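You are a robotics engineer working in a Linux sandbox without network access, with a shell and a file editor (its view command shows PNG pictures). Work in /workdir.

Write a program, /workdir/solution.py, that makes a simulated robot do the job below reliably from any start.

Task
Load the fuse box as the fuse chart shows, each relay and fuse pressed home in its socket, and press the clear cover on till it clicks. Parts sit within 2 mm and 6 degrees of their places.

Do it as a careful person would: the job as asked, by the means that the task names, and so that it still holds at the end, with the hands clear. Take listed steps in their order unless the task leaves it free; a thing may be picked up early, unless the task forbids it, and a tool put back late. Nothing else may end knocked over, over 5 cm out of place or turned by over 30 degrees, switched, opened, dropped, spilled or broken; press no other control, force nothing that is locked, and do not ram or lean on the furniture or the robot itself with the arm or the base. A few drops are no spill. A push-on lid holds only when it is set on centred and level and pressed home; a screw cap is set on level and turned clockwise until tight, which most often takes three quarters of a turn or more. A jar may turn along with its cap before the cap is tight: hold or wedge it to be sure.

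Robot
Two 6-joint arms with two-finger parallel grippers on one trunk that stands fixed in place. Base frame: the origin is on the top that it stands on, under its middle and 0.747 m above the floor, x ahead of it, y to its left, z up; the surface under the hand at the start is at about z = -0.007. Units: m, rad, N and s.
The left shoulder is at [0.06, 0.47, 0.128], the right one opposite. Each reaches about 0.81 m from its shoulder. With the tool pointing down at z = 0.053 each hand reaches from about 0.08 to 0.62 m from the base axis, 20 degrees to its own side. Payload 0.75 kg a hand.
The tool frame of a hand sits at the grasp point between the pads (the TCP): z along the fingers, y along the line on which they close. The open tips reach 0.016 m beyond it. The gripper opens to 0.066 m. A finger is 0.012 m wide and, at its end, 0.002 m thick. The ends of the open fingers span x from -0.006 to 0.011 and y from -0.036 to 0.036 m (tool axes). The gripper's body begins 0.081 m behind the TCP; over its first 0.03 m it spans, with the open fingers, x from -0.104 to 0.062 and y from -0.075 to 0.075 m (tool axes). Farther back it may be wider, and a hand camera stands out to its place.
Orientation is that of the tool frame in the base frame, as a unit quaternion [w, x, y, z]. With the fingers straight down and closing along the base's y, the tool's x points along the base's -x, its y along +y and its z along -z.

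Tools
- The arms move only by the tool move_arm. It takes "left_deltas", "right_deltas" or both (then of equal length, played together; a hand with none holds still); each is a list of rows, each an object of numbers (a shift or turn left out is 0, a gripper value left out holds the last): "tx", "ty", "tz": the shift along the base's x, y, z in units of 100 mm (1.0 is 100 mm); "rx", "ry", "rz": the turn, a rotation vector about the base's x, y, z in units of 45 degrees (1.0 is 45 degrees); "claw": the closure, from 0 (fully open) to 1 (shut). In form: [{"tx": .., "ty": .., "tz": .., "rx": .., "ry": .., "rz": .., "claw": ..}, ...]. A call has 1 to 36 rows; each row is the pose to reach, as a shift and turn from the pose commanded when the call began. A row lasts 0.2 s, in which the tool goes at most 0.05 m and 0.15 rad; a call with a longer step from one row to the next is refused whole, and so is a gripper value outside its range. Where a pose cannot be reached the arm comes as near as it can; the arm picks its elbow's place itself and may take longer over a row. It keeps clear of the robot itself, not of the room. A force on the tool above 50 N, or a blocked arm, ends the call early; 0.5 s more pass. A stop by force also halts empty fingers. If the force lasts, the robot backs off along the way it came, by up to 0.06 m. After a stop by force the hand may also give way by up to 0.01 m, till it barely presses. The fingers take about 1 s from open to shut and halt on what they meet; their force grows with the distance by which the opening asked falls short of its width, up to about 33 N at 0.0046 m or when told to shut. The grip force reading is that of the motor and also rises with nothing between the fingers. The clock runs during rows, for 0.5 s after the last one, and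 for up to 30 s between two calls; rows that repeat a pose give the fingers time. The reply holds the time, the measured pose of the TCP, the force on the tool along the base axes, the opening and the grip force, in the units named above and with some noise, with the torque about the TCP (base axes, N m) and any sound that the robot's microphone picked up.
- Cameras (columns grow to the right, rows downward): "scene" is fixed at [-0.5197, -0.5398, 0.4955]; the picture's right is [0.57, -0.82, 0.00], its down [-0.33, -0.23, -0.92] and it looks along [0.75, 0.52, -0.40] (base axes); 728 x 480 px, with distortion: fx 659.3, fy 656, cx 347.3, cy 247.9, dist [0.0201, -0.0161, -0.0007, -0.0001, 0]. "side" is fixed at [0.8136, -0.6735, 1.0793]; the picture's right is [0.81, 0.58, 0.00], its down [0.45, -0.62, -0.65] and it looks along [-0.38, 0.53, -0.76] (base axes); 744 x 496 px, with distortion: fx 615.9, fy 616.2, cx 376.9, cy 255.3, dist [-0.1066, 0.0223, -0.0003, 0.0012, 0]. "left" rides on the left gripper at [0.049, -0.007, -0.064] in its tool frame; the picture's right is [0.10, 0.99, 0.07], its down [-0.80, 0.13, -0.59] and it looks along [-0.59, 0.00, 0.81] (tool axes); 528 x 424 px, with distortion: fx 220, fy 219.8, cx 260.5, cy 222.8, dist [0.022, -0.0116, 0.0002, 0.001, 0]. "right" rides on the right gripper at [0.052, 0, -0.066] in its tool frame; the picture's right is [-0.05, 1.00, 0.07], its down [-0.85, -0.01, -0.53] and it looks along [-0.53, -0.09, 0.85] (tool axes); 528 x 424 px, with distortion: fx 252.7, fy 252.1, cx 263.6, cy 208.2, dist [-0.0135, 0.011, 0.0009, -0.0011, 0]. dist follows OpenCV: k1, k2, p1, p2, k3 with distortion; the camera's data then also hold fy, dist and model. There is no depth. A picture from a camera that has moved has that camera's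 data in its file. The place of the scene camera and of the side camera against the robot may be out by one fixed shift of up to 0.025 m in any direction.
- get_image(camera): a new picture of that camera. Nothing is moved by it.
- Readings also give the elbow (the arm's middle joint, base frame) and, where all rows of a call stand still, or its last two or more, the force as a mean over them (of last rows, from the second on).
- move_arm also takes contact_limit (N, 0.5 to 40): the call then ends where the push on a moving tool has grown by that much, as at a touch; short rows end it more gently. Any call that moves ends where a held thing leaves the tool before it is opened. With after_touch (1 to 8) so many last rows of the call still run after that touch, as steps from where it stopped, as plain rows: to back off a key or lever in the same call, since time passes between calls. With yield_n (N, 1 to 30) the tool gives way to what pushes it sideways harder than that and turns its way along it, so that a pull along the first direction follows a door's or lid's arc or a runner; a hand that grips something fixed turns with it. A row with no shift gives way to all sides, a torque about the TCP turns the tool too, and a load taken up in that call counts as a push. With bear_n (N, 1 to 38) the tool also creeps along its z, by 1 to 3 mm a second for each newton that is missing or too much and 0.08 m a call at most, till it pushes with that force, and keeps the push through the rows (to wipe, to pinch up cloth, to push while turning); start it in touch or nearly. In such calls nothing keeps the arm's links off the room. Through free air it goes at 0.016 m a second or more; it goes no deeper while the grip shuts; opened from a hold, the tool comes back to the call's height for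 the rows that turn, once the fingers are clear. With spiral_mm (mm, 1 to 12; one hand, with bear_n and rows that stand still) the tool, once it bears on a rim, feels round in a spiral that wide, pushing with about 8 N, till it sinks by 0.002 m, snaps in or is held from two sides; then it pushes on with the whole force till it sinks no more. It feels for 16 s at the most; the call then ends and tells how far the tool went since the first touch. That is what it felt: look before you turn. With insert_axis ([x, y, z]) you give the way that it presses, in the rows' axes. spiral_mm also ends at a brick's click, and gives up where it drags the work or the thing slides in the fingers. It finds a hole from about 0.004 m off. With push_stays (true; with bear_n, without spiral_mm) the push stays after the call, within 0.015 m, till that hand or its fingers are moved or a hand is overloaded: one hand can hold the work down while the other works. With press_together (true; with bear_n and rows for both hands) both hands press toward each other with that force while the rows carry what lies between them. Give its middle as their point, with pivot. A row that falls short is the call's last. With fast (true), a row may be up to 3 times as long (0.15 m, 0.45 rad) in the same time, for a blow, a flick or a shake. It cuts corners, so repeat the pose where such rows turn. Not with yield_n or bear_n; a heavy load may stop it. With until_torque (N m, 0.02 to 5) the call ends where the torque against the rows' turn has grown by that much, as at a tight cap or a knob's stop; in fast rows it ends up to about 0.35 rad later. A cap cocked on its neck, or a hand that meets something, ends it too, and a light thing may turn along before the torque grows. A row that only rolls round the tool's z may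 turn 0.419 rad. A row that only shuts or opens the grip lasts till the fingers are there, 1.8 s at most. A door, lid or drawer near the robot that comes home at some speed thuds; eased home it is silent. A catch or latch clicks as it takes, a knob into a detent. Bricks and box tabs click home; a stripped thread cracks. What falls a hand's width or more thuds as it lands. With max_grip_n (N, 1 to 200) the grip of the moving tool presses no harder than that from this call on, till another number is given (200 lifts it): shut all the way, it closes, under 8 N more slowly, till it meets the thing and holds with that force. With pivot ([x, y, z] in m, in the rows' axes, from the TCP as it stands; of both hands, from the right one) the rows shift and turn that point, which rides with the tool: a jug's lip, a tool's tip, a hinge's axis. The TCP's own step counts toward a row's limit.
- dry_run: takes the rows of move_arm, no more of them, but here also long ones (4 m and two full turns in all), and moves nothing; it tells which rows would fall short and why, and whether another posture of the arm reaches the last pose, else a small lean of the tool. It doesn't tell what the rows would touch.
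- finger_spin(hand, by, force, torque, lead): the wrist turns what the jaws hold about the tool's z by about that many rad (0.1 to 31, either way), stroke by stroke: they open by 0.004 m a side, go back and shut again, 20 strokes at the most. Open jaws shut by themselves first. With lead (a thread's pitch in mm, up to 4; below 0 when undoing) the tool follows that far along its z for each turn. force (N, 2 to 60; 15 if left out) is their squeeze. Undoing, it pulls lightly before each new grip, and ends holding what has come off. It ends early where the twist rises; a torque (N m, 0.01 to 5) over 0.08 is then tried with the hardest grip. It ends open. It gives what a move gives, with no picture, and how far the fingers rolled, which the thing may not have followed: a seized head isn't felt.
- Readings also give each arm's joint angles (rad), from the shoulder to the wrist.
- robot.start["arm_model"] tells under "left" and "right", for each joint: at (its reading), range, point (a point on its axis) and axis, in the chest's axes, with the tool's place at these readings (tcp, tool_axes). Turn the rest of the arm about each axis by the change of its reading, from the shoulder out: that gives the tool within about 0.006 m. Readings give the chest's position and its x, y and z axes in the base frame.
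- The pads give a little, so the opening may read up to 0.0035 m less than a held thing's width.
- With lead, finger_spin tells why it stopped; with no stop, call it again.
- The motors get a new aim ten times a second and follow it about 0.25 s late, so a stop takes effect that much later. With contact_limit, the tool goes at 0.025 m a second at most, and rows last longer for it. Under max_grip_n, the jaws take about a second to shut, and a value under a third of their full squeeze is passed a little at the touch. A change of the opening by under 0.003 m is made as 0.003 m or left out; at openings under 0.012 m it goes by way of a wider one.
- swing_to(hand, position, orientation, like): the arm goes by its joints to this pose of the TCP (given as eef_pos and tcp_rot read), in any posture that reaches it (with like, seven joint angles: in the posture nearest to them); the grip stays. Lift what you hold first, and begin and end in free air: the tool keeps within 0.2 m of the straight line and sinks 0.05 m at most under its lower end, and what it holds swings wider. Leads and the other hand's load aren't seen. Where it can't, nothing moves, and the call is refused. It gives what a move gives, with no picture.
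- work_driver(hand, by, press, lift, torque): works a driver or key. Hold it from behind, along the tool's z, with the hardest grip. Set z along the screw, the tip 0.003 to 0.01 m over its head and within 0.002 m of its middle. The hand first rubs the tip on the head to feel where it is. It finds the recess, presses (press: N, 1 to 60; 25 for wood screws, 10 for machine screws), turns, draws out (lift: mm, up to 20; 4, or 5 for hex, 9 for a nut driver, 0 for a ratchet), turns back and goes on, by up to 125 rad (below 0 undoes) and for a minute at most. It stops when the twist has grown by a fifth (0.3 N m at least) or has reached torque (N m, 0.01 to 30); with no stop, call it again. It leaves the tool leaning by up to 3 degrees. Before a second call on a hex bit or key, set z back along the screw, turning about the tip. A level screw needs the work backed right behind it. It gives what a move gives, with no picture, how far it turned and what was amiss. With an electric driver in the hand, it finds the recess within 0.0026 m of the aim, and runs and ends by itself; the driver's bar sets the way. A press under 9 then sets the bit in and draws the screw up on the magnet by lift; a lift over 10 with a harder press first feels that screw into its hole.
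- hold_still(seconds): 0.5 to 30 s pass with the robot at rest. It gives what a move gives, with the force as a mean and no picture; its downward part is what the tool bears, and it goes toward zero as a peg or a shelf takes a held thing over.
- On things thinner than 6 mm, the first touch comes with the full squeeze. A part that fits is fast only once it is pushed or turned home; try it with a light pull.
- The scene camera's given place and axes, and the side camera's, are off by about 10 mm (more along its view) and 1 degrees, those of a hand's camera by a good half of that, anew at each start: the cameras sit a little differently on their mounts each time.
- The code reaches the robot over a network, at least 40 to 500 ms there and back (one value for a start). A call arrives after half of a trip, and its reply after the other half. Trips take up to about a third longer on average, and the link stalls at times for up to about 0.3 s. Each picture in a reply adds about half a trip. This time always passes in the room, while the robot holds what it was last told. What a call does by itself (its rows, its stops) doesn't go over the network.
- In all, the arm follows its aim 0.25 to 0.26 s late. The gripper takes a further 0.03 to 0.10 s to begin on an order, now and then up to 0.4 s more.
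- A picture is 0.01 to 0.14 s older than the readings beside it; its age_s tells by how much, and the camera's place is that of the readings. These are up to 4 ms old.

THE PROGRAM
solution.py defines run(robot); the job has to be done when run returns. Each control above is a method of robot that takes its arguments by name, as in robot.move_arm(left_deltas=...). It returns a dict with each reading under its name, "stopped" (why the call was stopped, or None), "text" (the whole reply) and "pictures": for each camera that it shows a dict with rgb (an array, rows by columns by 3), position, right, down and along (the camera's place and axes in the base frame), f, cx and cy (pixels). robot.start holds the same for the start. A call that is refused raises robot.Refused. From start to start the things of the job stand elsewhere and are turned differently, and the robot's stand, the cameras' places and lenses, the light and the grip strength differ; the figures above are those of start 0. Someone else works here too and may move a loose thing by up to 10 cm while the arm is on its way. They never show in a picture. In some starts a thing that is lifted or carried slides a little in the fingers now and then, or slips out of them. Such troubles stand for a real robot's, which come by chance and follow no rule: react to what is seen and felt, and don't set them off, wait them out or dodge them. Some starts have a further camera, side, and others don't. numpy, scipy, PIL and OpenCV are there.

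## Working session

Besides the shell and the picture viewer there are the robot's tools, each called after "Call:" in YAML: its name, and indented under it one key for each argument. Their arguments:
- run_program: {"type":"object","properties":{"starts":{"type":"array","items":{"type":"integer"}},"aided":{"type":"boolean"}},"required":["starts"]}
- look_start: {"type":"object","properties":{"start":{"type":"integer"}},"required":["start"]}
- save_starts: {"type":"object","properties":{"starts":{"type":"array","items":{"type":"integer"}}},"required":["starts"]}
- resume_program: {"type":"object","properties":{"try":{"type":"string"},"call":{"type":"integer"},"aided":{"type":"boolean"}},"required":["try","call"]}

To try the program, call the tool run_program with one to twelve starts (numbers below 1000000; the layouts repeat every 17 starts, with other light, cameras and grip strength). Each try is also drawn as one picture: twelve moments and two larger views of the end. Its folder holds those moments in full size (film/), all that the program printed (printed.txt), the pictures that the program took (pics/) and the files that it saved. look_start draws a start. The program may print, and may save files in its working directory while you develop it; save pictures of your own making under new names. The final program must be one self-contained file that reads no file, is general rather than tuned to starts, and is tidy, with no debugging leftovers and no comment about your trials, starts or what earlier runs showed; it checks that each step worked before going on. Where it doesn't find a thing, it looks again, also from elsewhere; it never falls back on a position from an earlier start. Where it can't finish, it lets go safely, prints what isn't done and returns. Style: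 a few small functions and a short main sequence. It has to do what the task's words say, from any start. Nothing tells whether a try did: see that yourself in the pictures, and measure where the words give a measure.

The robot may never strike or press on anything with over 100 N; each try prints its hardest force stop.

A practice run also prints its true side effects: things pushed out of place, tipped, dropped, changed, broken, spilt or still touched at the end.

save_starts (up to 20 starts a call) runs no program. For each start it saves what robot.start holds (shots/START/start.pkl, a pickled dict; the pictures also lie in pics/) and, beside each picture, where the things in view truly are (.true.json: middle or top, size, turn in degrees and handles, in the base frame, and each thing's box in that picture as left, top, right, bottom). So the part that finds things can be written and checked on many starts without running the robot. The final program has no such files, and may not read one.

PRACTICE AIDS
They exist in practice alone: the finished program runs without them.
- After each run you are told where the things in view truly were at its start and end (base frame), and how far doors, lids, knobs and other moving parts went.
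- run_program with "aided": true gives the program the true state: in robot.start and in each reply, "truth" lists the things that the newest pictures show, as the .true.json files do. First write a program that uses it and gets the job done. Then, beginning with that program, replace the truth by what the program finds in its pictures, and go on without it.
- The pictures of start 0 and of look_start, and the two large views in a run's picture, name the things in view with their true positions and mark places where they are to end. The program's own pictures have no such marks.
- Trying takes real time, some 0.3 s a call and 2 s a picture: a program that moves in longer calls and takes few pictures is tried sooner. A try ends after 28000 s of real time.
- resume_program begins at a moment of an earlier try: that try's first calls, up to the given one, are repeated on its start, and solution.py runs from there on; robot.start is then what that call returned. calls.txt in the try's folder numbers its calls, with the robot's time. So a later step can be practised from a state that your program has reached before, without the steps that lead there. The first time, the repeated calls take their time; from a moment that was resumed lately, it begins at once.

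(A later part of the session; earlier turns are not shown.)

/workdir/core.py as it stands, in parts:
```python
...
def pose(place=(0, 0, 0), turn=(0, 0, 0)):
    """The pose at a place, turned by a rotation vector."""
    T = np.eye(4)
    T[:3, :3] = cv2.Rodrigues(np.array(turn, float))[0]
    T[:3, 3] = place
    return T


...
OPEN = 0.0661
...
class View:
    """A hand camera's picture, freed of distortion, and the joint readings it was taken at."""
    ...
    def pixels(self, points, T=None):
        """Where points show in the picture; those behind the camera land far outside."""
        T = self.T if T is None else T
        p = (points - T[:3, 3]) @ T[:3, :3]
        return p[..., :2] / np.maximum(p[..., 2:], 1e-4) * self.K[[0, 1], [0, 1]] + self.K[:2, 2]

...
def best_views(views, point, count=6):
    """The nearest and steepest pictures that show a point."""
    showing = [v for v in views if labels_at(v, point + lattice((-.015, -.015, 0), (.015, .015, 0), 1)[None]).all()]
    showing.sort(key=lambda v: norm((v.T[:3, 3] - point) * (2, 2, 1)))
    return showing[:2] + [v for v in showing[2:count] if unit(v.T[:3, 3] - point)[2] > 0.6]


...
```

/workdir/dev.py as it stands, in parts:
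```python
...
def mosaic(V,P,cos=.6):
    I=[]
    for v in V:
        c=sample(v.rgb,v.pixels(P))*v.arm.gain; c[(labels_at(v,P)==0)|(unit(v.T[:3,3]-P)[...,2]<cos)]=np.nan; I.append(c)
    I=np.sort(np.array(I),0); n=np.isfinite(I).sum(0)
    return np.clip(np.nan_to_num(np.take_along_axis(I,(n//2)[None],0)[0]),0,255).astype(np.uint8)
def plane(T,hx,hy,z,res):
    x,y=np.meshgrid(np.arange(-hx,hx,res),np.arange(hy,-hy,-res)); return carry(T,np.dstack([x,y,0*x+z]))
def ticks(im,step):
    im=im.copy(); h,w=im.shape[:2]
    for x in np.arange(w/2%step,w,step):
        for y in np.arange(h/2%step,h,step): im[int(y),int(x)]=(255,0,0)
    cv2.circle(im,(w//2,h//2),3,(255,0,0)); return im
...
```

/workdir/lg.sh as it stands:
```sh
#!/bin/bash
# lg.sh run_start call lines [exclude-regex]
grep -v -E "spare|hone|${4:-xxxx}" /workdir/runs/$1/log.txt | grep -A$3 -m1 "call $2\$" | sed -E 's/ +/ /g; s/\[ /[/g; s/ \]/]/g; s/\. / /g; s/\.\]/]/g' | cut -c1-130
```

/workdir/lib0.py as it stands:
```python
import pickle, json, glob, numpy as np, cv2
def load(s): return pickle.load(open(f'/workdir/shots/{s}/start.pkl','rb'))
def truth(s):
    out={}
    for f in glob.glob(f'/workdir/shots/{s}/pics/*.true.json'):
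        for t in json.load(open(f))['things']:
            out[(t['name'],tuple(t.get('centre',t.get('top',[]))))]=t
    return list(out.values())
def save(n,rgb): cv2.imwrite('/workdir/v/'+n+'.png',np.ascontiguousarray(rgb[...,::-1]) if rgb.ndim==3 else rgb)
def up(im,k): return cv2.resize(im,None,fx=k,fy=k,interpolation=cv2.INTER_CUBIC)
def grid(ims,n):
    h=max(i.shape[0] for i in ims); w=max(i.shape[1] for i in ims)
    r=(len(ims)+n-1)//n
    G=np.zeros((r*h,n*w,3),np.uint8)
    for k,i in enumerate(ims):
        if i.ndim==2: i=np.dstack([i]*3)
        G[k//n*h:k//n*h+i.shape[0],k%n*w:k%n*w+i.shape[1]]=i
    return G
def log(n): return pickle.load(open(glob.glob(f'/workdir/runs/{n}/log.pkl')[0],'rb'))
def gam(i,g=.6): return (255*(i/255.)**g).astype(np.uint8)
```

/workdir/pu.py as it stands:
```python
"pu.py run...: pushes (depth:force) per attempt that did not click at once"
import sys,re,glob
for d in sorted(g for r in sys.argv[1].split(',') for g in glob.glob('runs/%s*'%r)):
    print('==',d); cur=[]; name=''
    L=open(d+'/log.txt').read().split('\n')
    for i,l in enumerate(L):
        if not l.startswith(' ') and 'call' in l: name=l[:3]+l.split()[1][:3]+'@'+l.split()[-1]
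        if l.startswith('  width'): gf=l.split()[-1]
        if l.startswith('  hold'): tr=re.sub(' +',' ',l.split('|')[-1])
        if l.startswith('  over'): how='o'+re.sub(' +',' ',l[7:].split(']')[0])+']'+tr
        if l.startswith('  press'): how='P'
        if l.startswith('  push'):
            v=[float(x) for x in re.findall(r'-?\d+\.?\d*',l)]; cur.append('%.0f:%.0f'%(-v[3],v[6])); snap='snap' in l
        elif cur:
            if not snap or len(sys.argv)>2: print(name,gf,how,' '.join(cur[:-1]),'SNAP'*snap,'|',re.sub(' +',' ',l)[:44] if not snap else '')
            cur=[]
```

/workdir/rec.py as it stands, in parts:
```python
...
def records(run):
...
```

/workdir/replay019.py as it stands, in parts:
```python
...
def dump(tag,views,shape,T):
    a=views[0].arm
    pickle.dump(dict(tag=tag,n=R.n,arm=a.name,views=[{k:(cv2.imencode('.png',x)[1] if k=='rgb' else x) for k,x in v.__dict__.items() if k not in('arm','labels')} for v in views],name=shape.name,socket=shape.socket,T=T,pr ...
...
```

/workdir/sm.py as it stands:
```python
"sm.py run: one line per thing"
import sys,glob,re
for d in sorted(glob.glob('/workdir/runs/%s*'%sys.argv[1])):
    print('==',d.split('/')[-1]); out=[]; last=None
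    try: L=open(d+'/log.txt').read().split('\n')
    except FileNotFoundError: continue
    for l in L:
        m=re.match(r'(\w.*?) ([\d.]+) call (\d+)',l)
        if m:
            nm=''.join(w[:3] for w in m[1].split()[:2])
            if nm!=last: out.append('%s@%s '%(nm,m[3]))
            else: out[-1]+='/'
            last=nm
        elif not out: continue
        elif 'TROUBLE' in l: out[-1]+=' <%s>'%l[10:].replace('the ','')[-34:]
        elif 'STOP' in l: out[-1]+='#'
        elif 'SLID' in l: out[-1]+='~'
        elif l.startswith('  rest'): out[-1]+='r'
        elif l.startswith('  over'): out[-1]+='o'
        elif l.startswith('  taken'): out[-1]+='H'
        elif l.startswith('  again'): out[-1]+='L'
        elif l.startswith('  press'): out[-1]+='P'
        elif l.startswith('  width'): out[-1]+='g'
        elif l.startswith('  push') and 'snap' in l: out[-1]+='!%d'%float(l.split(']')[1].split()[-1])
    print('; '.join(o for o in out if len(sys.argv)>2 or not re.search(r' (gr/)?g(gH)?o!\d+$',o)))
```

```bash
cd /workdir; python sm.py 031; python pu.py 031; C=$(grep "^red small" runs/031_start31/log.txt | head -1 | awk '{print $NF}'); grep -A150 -m1 "call $C$" runs/031_start31/log.txt | grep -v -E "hone|dry|push|hold|box|settle|rack" | cut -c1-150 | head -24
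```

```text
== 031_start26
oralar@334  <arge fuse is not where it was seen>/L/ggHo!25; yellar@436 ######ggHo!20; blusma@797 ggHo/P!22; tansma@854 ggH~o!22; yelsma@898 ggHo <all fuse did not go into its place>/rgo <all fuse did not go into its place>/rggHo!26; cov@1083 L/g <box is not where it was>/rL/go!32
== 031_start27
gremic@210 goooo <ro relay did not go into its place>/rgo!31; grelar@496 ggHoo <rge fuse did not go into its place>/rggHo!18; yelsma@883 ggH~o!21
== 031_start28
redlar@520 ggHoo!24; blusma@680 ggHooo/P!44; yelsma@821 ggHo#o!32; cov@932  <cover is not where it was seen>/L/go!9
== 031_start31
oralar@308 ggH~oo!31; redsma@579 L/L/L/L/ <mall fuse is not where it was seen>/L; tansma@898 L/L/L/ <mall fuse is not where it was seen>/L/L; yelsma@1104 L/L/L/L/L/gr
== 031_start32
blapow@83 ggH~o!33; yellar@373  <arge fuse is not where it was seen>/L/ggHo!26; cov@927 g# <commanded pose is now measured one>/L/go!21
== 031_start33
gremic@225 g~gHo!25; blapow@266 g~gHo!28; grelar@465 goooo <rge fuse did not go into its place>/rggHo!22; gresma@699 g~gHo!25; redsma@893 g~gHo!37
== runs/031_start26
blusma@797 24.2 o[0.1 1.3 3.9] true [ 0 -1 -1] tilt 1/1 -1:4 -1:16 -1:28  |  hold 0.94 0.0 | true [0 0 0] tilt 2/1
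yelsma@898 24.3 o[-0.6 -0.4 4.9] true [6 0 0] tilt 2/0 -0:5 -0:19 1:26 1:28 1:34 1:37  |  rides 0.32 0.98
yelsma@948 23.9 o[-0.4 -1.1 3.6] true [0 0 0] tilt 27/0 0:4 4:12 9:22 9:31 9:31 9:43  |  rides 0.7 0.93
== runs/031_start27
gremic@210 24.8 o[ 0.7 -0.3 3.2] true [ 0 -1 -3] tilt 2/0 -3:10 -3:16 -3:28  |  hold 0.84 0.0 | true [-1 0 -4] tilt 3/1
gremic@210 24.8 o[ 0.1 -0.3 3.7] true [ 0 -1 -3] tilt 2/1 -4:8 -4:19 -4:28  |  hold 0.82 0.0 | true [ 0 -1 -3] tilt 3/1
gremic@210 24.8 o[0.9 0. 3.3] true [-1 0 -3] tilt 3/0 -3:7 -3:19 -3:28  |  hold 0.77 0.0 | true [ 0 -1 -3] tilt 3/1
gremic@210 24.8 o[ 0.3 -0.4 3.4] true [-1 -1 -3] tilt 2/0 -3:7 -3:18 -3:28  |  hold 0.75 0.0 | true [ 0 -1 -3] tilt 3/1
grelar@496 24.8 o[ 0.6 -0.2 4.6] true [0 8 2] tilt 0/1 4:-1 14:3 14:18 15:28 15:22 17:39  |  hold 0.78 0.25 | true [0 8 5] tilt 3/1
grelar@496 24.8 o[0.2 0.3 6.4] true [0 8 5] tilt 3/1 0:-0 13:1 17:18  |  rides 0.74 0.9
== runs/031_start28
redlar@520 33.1 o[-0.3 0.2 3.4] true [-3 1 -1] tilt 2/1 -0:5 -1:20 -0:28  |  hold 0.96 0.0 | true [-3 1 -1] tilt 1/1
blusma@680 33.4 o[ 0.3 -0.1 6.9] true [-2 -2 -7] tilt 3/1 -7:8 -6:17 -6:24  |  hold 0.92 0.0 | true [-2 -1 -6] tilt 1/1
blusma@680 33.4 o[ 0.2 -0.4 6.8] true [-1 -2 -6] tilt 2/1 -6:8 -6:16 -5:23  |  hold 0.97 0.0 | true [-2 -2 -7] tilt 3/1
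blusma@680 33.4 o[ 1.2 -0.5 6.1] true [-2 -1 -6] tilt 2/1 -6:10 -5:19 -5:21  |  hold 0.88 0.0 | true [-2 -1 -6] tilt 0/1
yelsma@821 32.5 o[0.7 0.7 4.2] true [-1 1 0] tilt 2/1 0:5 0:20 0:27 1:38  |  STOP stopped in row 13 (left hand): the for
== runs/031_start31
oralar@308 28.3 o[-0.6 0.9 4.1] true [ 0 1 -3] tilt 1/0 -3:7 -3:19 -3:27  |  hold 0.89 0.0 | true [ 0 2 -2] tilt 1/1
== runs/031_start32
== runs/031_start33
grelar@465 33.3 o[-1.2 -0. 4.4] true [-1 0 -1] tilt 16/0 -0:5 0:21 1:29  |  hold 0.95 0.0 | true [0 0 0] tilt 16/1
grelar@465 33.3 o[-0.5 -0.2 4.7] true [ 0 0 -1] tilt 17/0 0:4 1:20 1:33  |  hold 0.87 0.0 | true [ 0 0 -1] tilt 17/1
grelar@465 33.3 o[-0.1 -0.2 2.8] true [ 0 0 -1] tilt 17/1 1:5 1:19 1:32  |  hold 0.96 0.0 | true [-1 1 -1] tilt 18/1
grelar@465 33.3 o[-1. 0.8 3.8] true [-1 1 0] tilt 18/0 1:4 1:22 1:30  |  hold 0.95 0.0 | true [ 0 0 -1] tilt 18/1
red small fuse 926.2 call 579
  again
  spare []
red small fuse 968.5 call 616
  again
  spare []
red small fuse 1025.4 call 657
  again
  spare []
red small fuse 1080.9 call 697
  again
  spare [(('small', 'warm'), np.float64(0.32))]
red small fuse 1138.3 call 737
  examine 0.82 [0.1 0.  0.3] [  0. 100.   0.] z 1.21
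  examine 0.24 [-1.6 -0.4  6.2] [-88.7  45.5   8. ] z 7.83
  examine 0.11 [-4.6  0.6 10.4] [-30.4  45.2 -83.9] z 5.92
  examine 0.03 [-7.3 -1.8  9.2] [-89.9  28.1 -33.7] z 8.06
  TROUBLE the tan small fuse is not where it was seen
red small fuse 1172.2 call 750
  again
  spare []
green small fuse 1222.2 call 793
  examine 0.8 [-0.7 -0.1  1.3] [  0. 100.   0.] z 12.03
  grip right axis 0 cost 2.09 -0.39 lean 15.01 B 11.0
```

```bash
cd /workdir && export OMP_NUM_THREADS=1 && ls shots | tr '\n' ' '; cat > a.py <<'E'
from dev import *
import glob
for st in range(17):
    C=np.array([t['centre'] for t in truth(st) if t['name']!='fuse box']); print(st,len(C),C.min(0)[:2],C.max(0)[:2])
run='031_start31'
b=pickle.load(open(min(glob.glob('runs/%s/s[0-9]*.pkl'%run),key=lambda s:(len(s),s)),'rb'))
A={a.name:a for a in b.arms}; V=[]
for n,(name,kw,r) in enumerate(records(run)):
    if n>82: break
    if name=='get_image': V.append(View(A[kw['camera']],r['pictures'][kw['camera']])); V[-1].width=OPEN
pickle.dump((b,V,None),open('/tmp/%s.pkl'%run,'wb'))
im=mosaic(V,plane(pose((.25,0,b.table),Z*-np.pi/2),.8,.5,0.003,.00125),.4)
save('p',ticks(im,80))
for v in best_views(V,np.array([.206,-.569,b.table]),9): print(v.T[:3,3], v.pixels(np.array([.206,-.569,b.table])))
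E
python a.py
```

```text
0 1 10 11 12 13 14 15 16 17 18 19 2 3 4 5 6 7 8 9 0 15 [ 0.026 -0.364] [0.532 0.435]
1 15 [ 0.077 -0.357] [0.454 0.338]
2 15 [ 0.127 -0.29 ] [0.532 0.44 ]
3 15 [ 0.045 -0.191] [0.456 0.416]
4 15 [ 0.048 -0.479] [0.451 0.377]
5 15 [ 0.071 -0.43 ] [0.444 0.462]
6 15 [ 0.091 -0.44 ] [0.447 0.436]
7 15 [ 0.153 -0.224] [0.506 0.441]
8 15 [ 0.135 -0.296] [0.482 0.472]
9 15 [ 0.107 -0.412] [0.562 0.396]
10 15 [ 0.111 -0.375] [0.461 0.458]
11 15 [ 0.093 -0.414] [0.521 0.458]
12 15 [ 0.178 -0.2  ] [0.519 0.466]
13 15 [ 0.132 -0.345] [0.446 0.342]
14 15 [ 0.05  -0.568] [0.375 0.355]
15 15 [ 0.046 -0.417] [0.406 0.369]
16 15 [ 0.088 -0.29 ] [0.512 0.42 ]
[ 0.2582 -0.057   0.2443] [215.5761 380.0869]
[0.2667 0.0236 0.248 ] [149.1157 261.3776]
```

View /workdir/v/p.png

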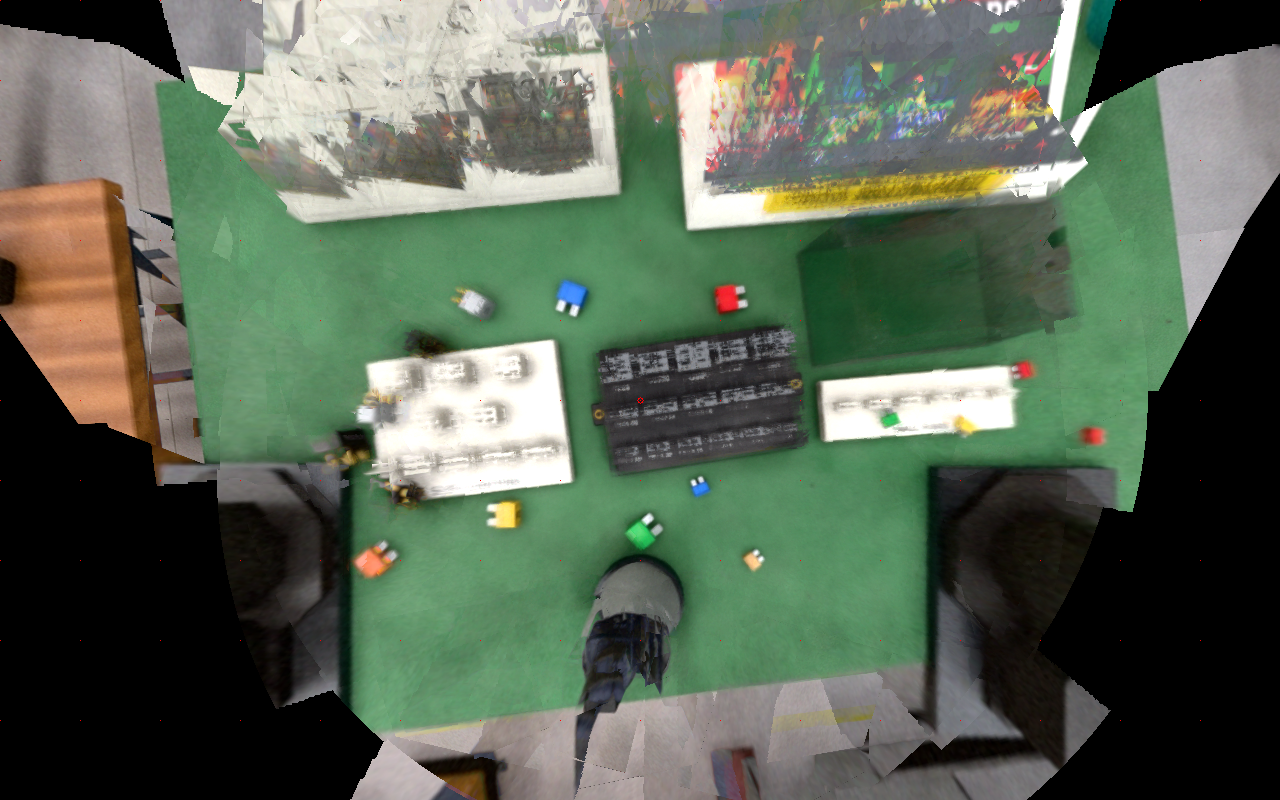

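```bash
cd /workdir && export OMP_NUM_THREADS=1 && ./lg.sh 031_start27 496 16 "dry|examine|push"; ./lg.sh 031_start26 898 16 "dry|examine|push"; ./lg.sh 031_start28 680 16 "dry|examine|push"; cat > sv2.py <<'E'
"sv2.py cols zoom run:a:b:glob ..."
import sys,glob,cv2,numpy as np
from lib0 import save,grid
cols,k=int(sys.argv[1]),float(sys.argv[2]); ims=[]
for s in sys.argv[3:]:
    run,a,b,gl=s.split(':')
    fs=sorted(f for g in gl.split(',') for f in glob.glob('/workdir/runs/%s/snaps/%s.jpg'%(run,g)) if int(a)<=int(f.split('/')[-1][:4])<=int(b))
    I=[cv2.resize(cv2.imread(f)[...,::-1],(int(320*k),)*2,interpolation=cv2.INTER_AREA) for f in fs]
    ims+=I+[I[0]*0]*(-len(I)%cols)
save('p',grid(ims,cols))
E
python sv2.py 6 0.8 031_start27:496:540:*both*,*taken*,053[5-9]_hold0 031_start26:898:938:*both*,*taken*,093[3-9]_hold0 031_start28:680:722:*both*,*taken*,071[6-9]_hold0,072[0-2]_hold0
```

```text
green large fuse 794.9 call 496
 grip left axis 2 cost 7.82 5.0 lean 15.0 A 7.0
 hover 0.65 0.76 [0.2 0.3 -0.4] [0.2 0.2 0.2] 
 down [-0.3 -0.1 0.6] [-0.6 0.5 8.3]
 width -0.87 24.4
 hold 0.9 0.0 | true [3 0 -1] tilt 90/90
 hold 0.88 0.0 | true [1 -1 0] tilt 14/14
 meet [220.1 0.4 120.5] 0.25 1.4 104.47
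 both 0.47 [0.1 -0.1 -0.4] 0.65 [-0.1 0.1 -0.4] | true [1 -1 1] tilt 14/14
 down [-0.3 -0.8 -0] [0.4 0.7 3.5]
 width -1.22 24.8
 taken 0.46 [0 -6.9 -1.1] 0.18
 hold 0.66 0.0 | true [0 8 1] tilt 1/0
 box [0.7 -1.4 -0.6] 0.16 0.59 425
 hold 0.71 0.0 | true [0 8 2] tilt 0/1
 box [-0.1 -0.6 0.1] 0.09 0.51 743
 over [0.6 -0.2 4.6] [0.1 -0.4 0.1] | box [0 1 0]
yellow small fuse 1395.6 call 898
 grip right axis 0 cost 1.98 -0.36 lean 25.02 B 11.0
 hover 0.76 0.6 [0.9 -0.2 0.2] [-0.7 -0 -0.3] 
 down [-0.8 -0.7 1.2] [-2.7 -3.9 10.4]
 width -1.29 23.8
 hold 0.94 0.0 | true [2 1 1] tilt 95/90
 hold 0.87 0.0 | true [0 0 1] tilt 19/15
 meet [271.6 -0.2 166.3] 0.26 2.82 114.9
 both 0.55 [0.2 0.1 0.1] 0.72 [0.5 -0 0.3] | true [0 0 1] tilt 19/15
 down [0.1 0.1 0.4] [1.1 -1.5 3.7]
 width -0.71 24.3
 taken 0.38 [-5.3 0 -0.2] 1.83
 hold 0.91 0.0 | true [6 0 0] tilt 2/0
 box [0.3 -0.4 0.3] -0.03 0.55 196
 hold 0.9 0.0 | true [6 0 0] tilt 2/0
 box [-0.1 -0.1 0.4] -0.05 0.57 325
 over [-0.6 -0.4 4.9] [-0.2 0.2 -0] | box [1 -1 0]
blue small fuse 1337.5 call 680
 grip right axis 0 cost 2.05 -0.36 lean 25.0 B 11.0
 hover 0.85 1.06 [0.5 -0.3 0.2] [-0.6 -0.8 0.8] 
 down [0.1 -0.3 0.2] [-4.5 -2.2 13.8]
 width -1.18 32.9
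 hold 0.96 0.0 | true [-1 -1 -2] tilt 89/90
 hold 0.88 0.0 | true [-1 1 1] tilt 13/15
 meet [218.1 -1.9 217] 0.26 1.6 114.52
 both 0.44 [-0.3 0.6 0.4] 0.24 [-0 0.3 0] | true [0 0 0] tilt 13/15
 down [0.7 0.9 0.5] [0.3 2.8 6.8]
 width 0.3 33.4
 taken 0.25 [4.5 -0 -6.1] 0.02
 hold 0.74 0.0 | true [-2 -2 -7] tilt 3/0
 box [-0.4 -0.2 0.3] -0.34 0.66 251
 hold 0.8 0.0 | true [-2 -2 -7] tilt 3/1
 box [0.1 -0.2 0.1] 0.1 0.63 419
 over [0.3 -0.1 6.9] [-0.4 -0.3 -0.2] | box [0 1 0]
```

View /workdir/v/p.png

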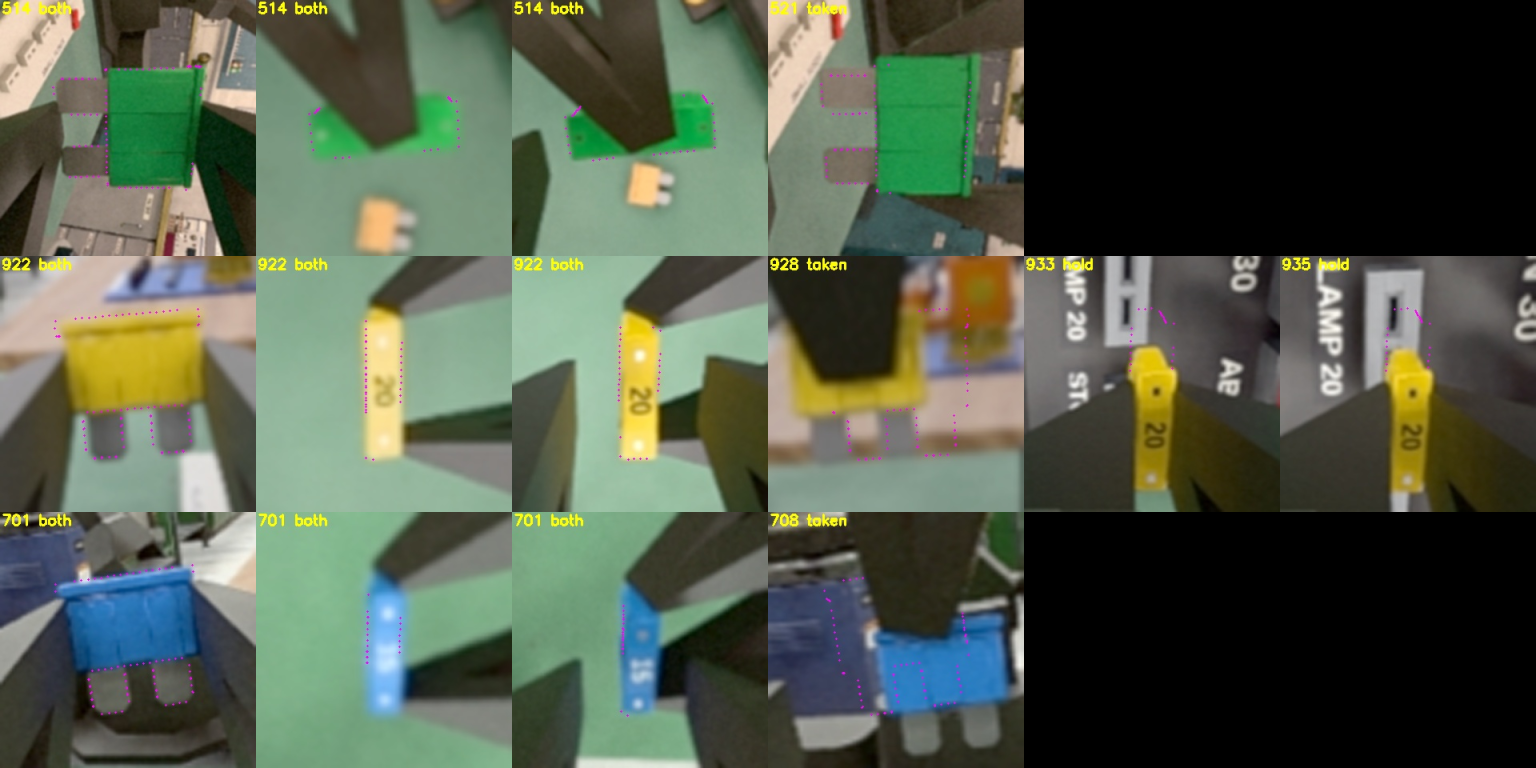

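```bash
cd /workdir && export OMP_NUM_THREADS=1 && grep -A30 -m1 "call 436$" runs/031_start26/log.txt | grep -v dry | cut -c1-250 | head -12; ./lg.sh 031_start26 1083 40 "dry|push|rack" | head -30; C=$(grep "^cover" runs/031_start32/log.txt | head -1 | awk '{print $NF}'); ./lg.sh 031_start32 $C 22 "dry|push|rack"; python sv2.py 6 0.8 031_start26:1083:1220:*hover*,*hold* 031_start32:927:1024:*hover*,*hold*
```

```text
yellow large fuse 699.1 call 436
  examine 0.83 [-0.2  0.1  0.2] [47.9 87.8 -0.6] z 6.47
  grip left axis 0 cost 3.49 -0.35 lean 40.25 B 7.0
  STOP None ["left hand out of reach, approached as far as the arm can: row 6 (row 6: the arm would meet the robot's body; short by 0.005 m and 0.0 rad)"]
    hone [2.2 0.3 9.2] [-0.7 -0.4 -0.2]
  STOP None ["left hand out of reach, approached as far as the arm can: row 3 (row 3: the arm would meet the robot's body; short by 0.007 m and 0.0 rad)"]
    hone [2.3 0.8 5.2] [-1.  -0.5 -0.6]
  STOP None ["left hand out of reach, approached as far as the arm can: row 2 (row 2: the arm would meet the robot's body; short by 0.005 m and 0.017 rad)"]
    hone [1.8 1.3 3.5] [-0.6 -0.5 -1.4]
  STOP None ["left hand out of reach, approached as far as the arm can: row 2 (row 2: the arm would meet the robot's body; short by 0.004 m and 0.017 rad)"]
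    hone [2.  1.6 1.7] [-1.3 -0.2 -0.5]
  STOP None ["left hand out of reach, approached as far as the arm can: row 2 (row 2: the arm would meet the robot's body; short by 0.004 m and 0.017 rad)"]
cover 1689.6 call 1083
 again
 box [4.3 -0.2 0.8] 0.91 0.64 2184
settle 0.59 [-1.4 -2.2 0.2]
settle 0.64 [3.2 -3.2 0.1]
settle 0.46 [-0.4 -0.6 -0.2]
cover 1733.3 call 1125
 cover grip right 10.0
settle 0.54 [-0.3 0.4 0.3]
 cover grip right 10.0
 hover 0.49 0.42 [-0.1 -0.6 0.9] [-0 0.3 -1.8] 
 down [-0.2 -0.1 0.1] [0 1.3 3]
 width -0.55 24.4
 hold 0.88 0.0 
 hold 0.75 0.0 
 box [-0.7 -1.8 -0.2] 0.12 0.36 766
 hold 0.83 -0.25 
 box [0.6 -0.2 0.1] 0.12 0.27 1383
 TROUBLE the box is not where it was
cover 1764.9 call 1143
 rest [413.3 -260.2 62.2]
 again
 box [0.5 -0.7 0.6] 0.84 0.59 2676
settle 0.5 [-1.8 -2.2 0.8]
settle 0.8 [-1.9 1.2 -0.2]
settle 0.48 [0.7 2.9 -0.5]
cover 1817.0 call 1189
 cover grip right 10.0
settle 0.55 [-0.7 0.6 -0.4]
 cover grip right 10.0
cover 1782.4 call 927
 cover grip right 0.0
settle 0.75 [-0 0.5 -0.2]
 cover grip right 0.0
 hover 0.82 0.55 [0.1 0.4 0.1] [0.1 0.3 -0.2] 
 down [0.6 1.1 -0.2] [-6.9 -1.8 -0.2]
 width -0.54 33.2
 hold 0.76 0.0 
 STOP stopped in row 5 (right hand): the held thing left the tool; the commanded pose is now the measured one []
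 TROUBLE the right arm stopped: stopped in row 5 (right hand): the held thing left the tool; the commanded pose is now the measure
cover 1823.5 call 949
 again
 box [1.2 0.8 0.5] 0.74 0.74 2593
settle 0.7 [-2.5 -1.6 -0.2]
settle 0.66 [-0.1 -3.7 0.2]
settle 0.48 [3.1 -1.8 -0.6]
cover 1881.8 call 991
 cover grip right 0.0
settle 0.73 [0.3 -0.2 -0.2]
 cover grip right 0.0
 hover 0.59 0.55 [-0.7 -0 0.3] [-0.1 -0.3 -1.5] 
 down [0.6 -0 0.3] [-7 -3.3 -1.2]
 width -0.54 33.2
```

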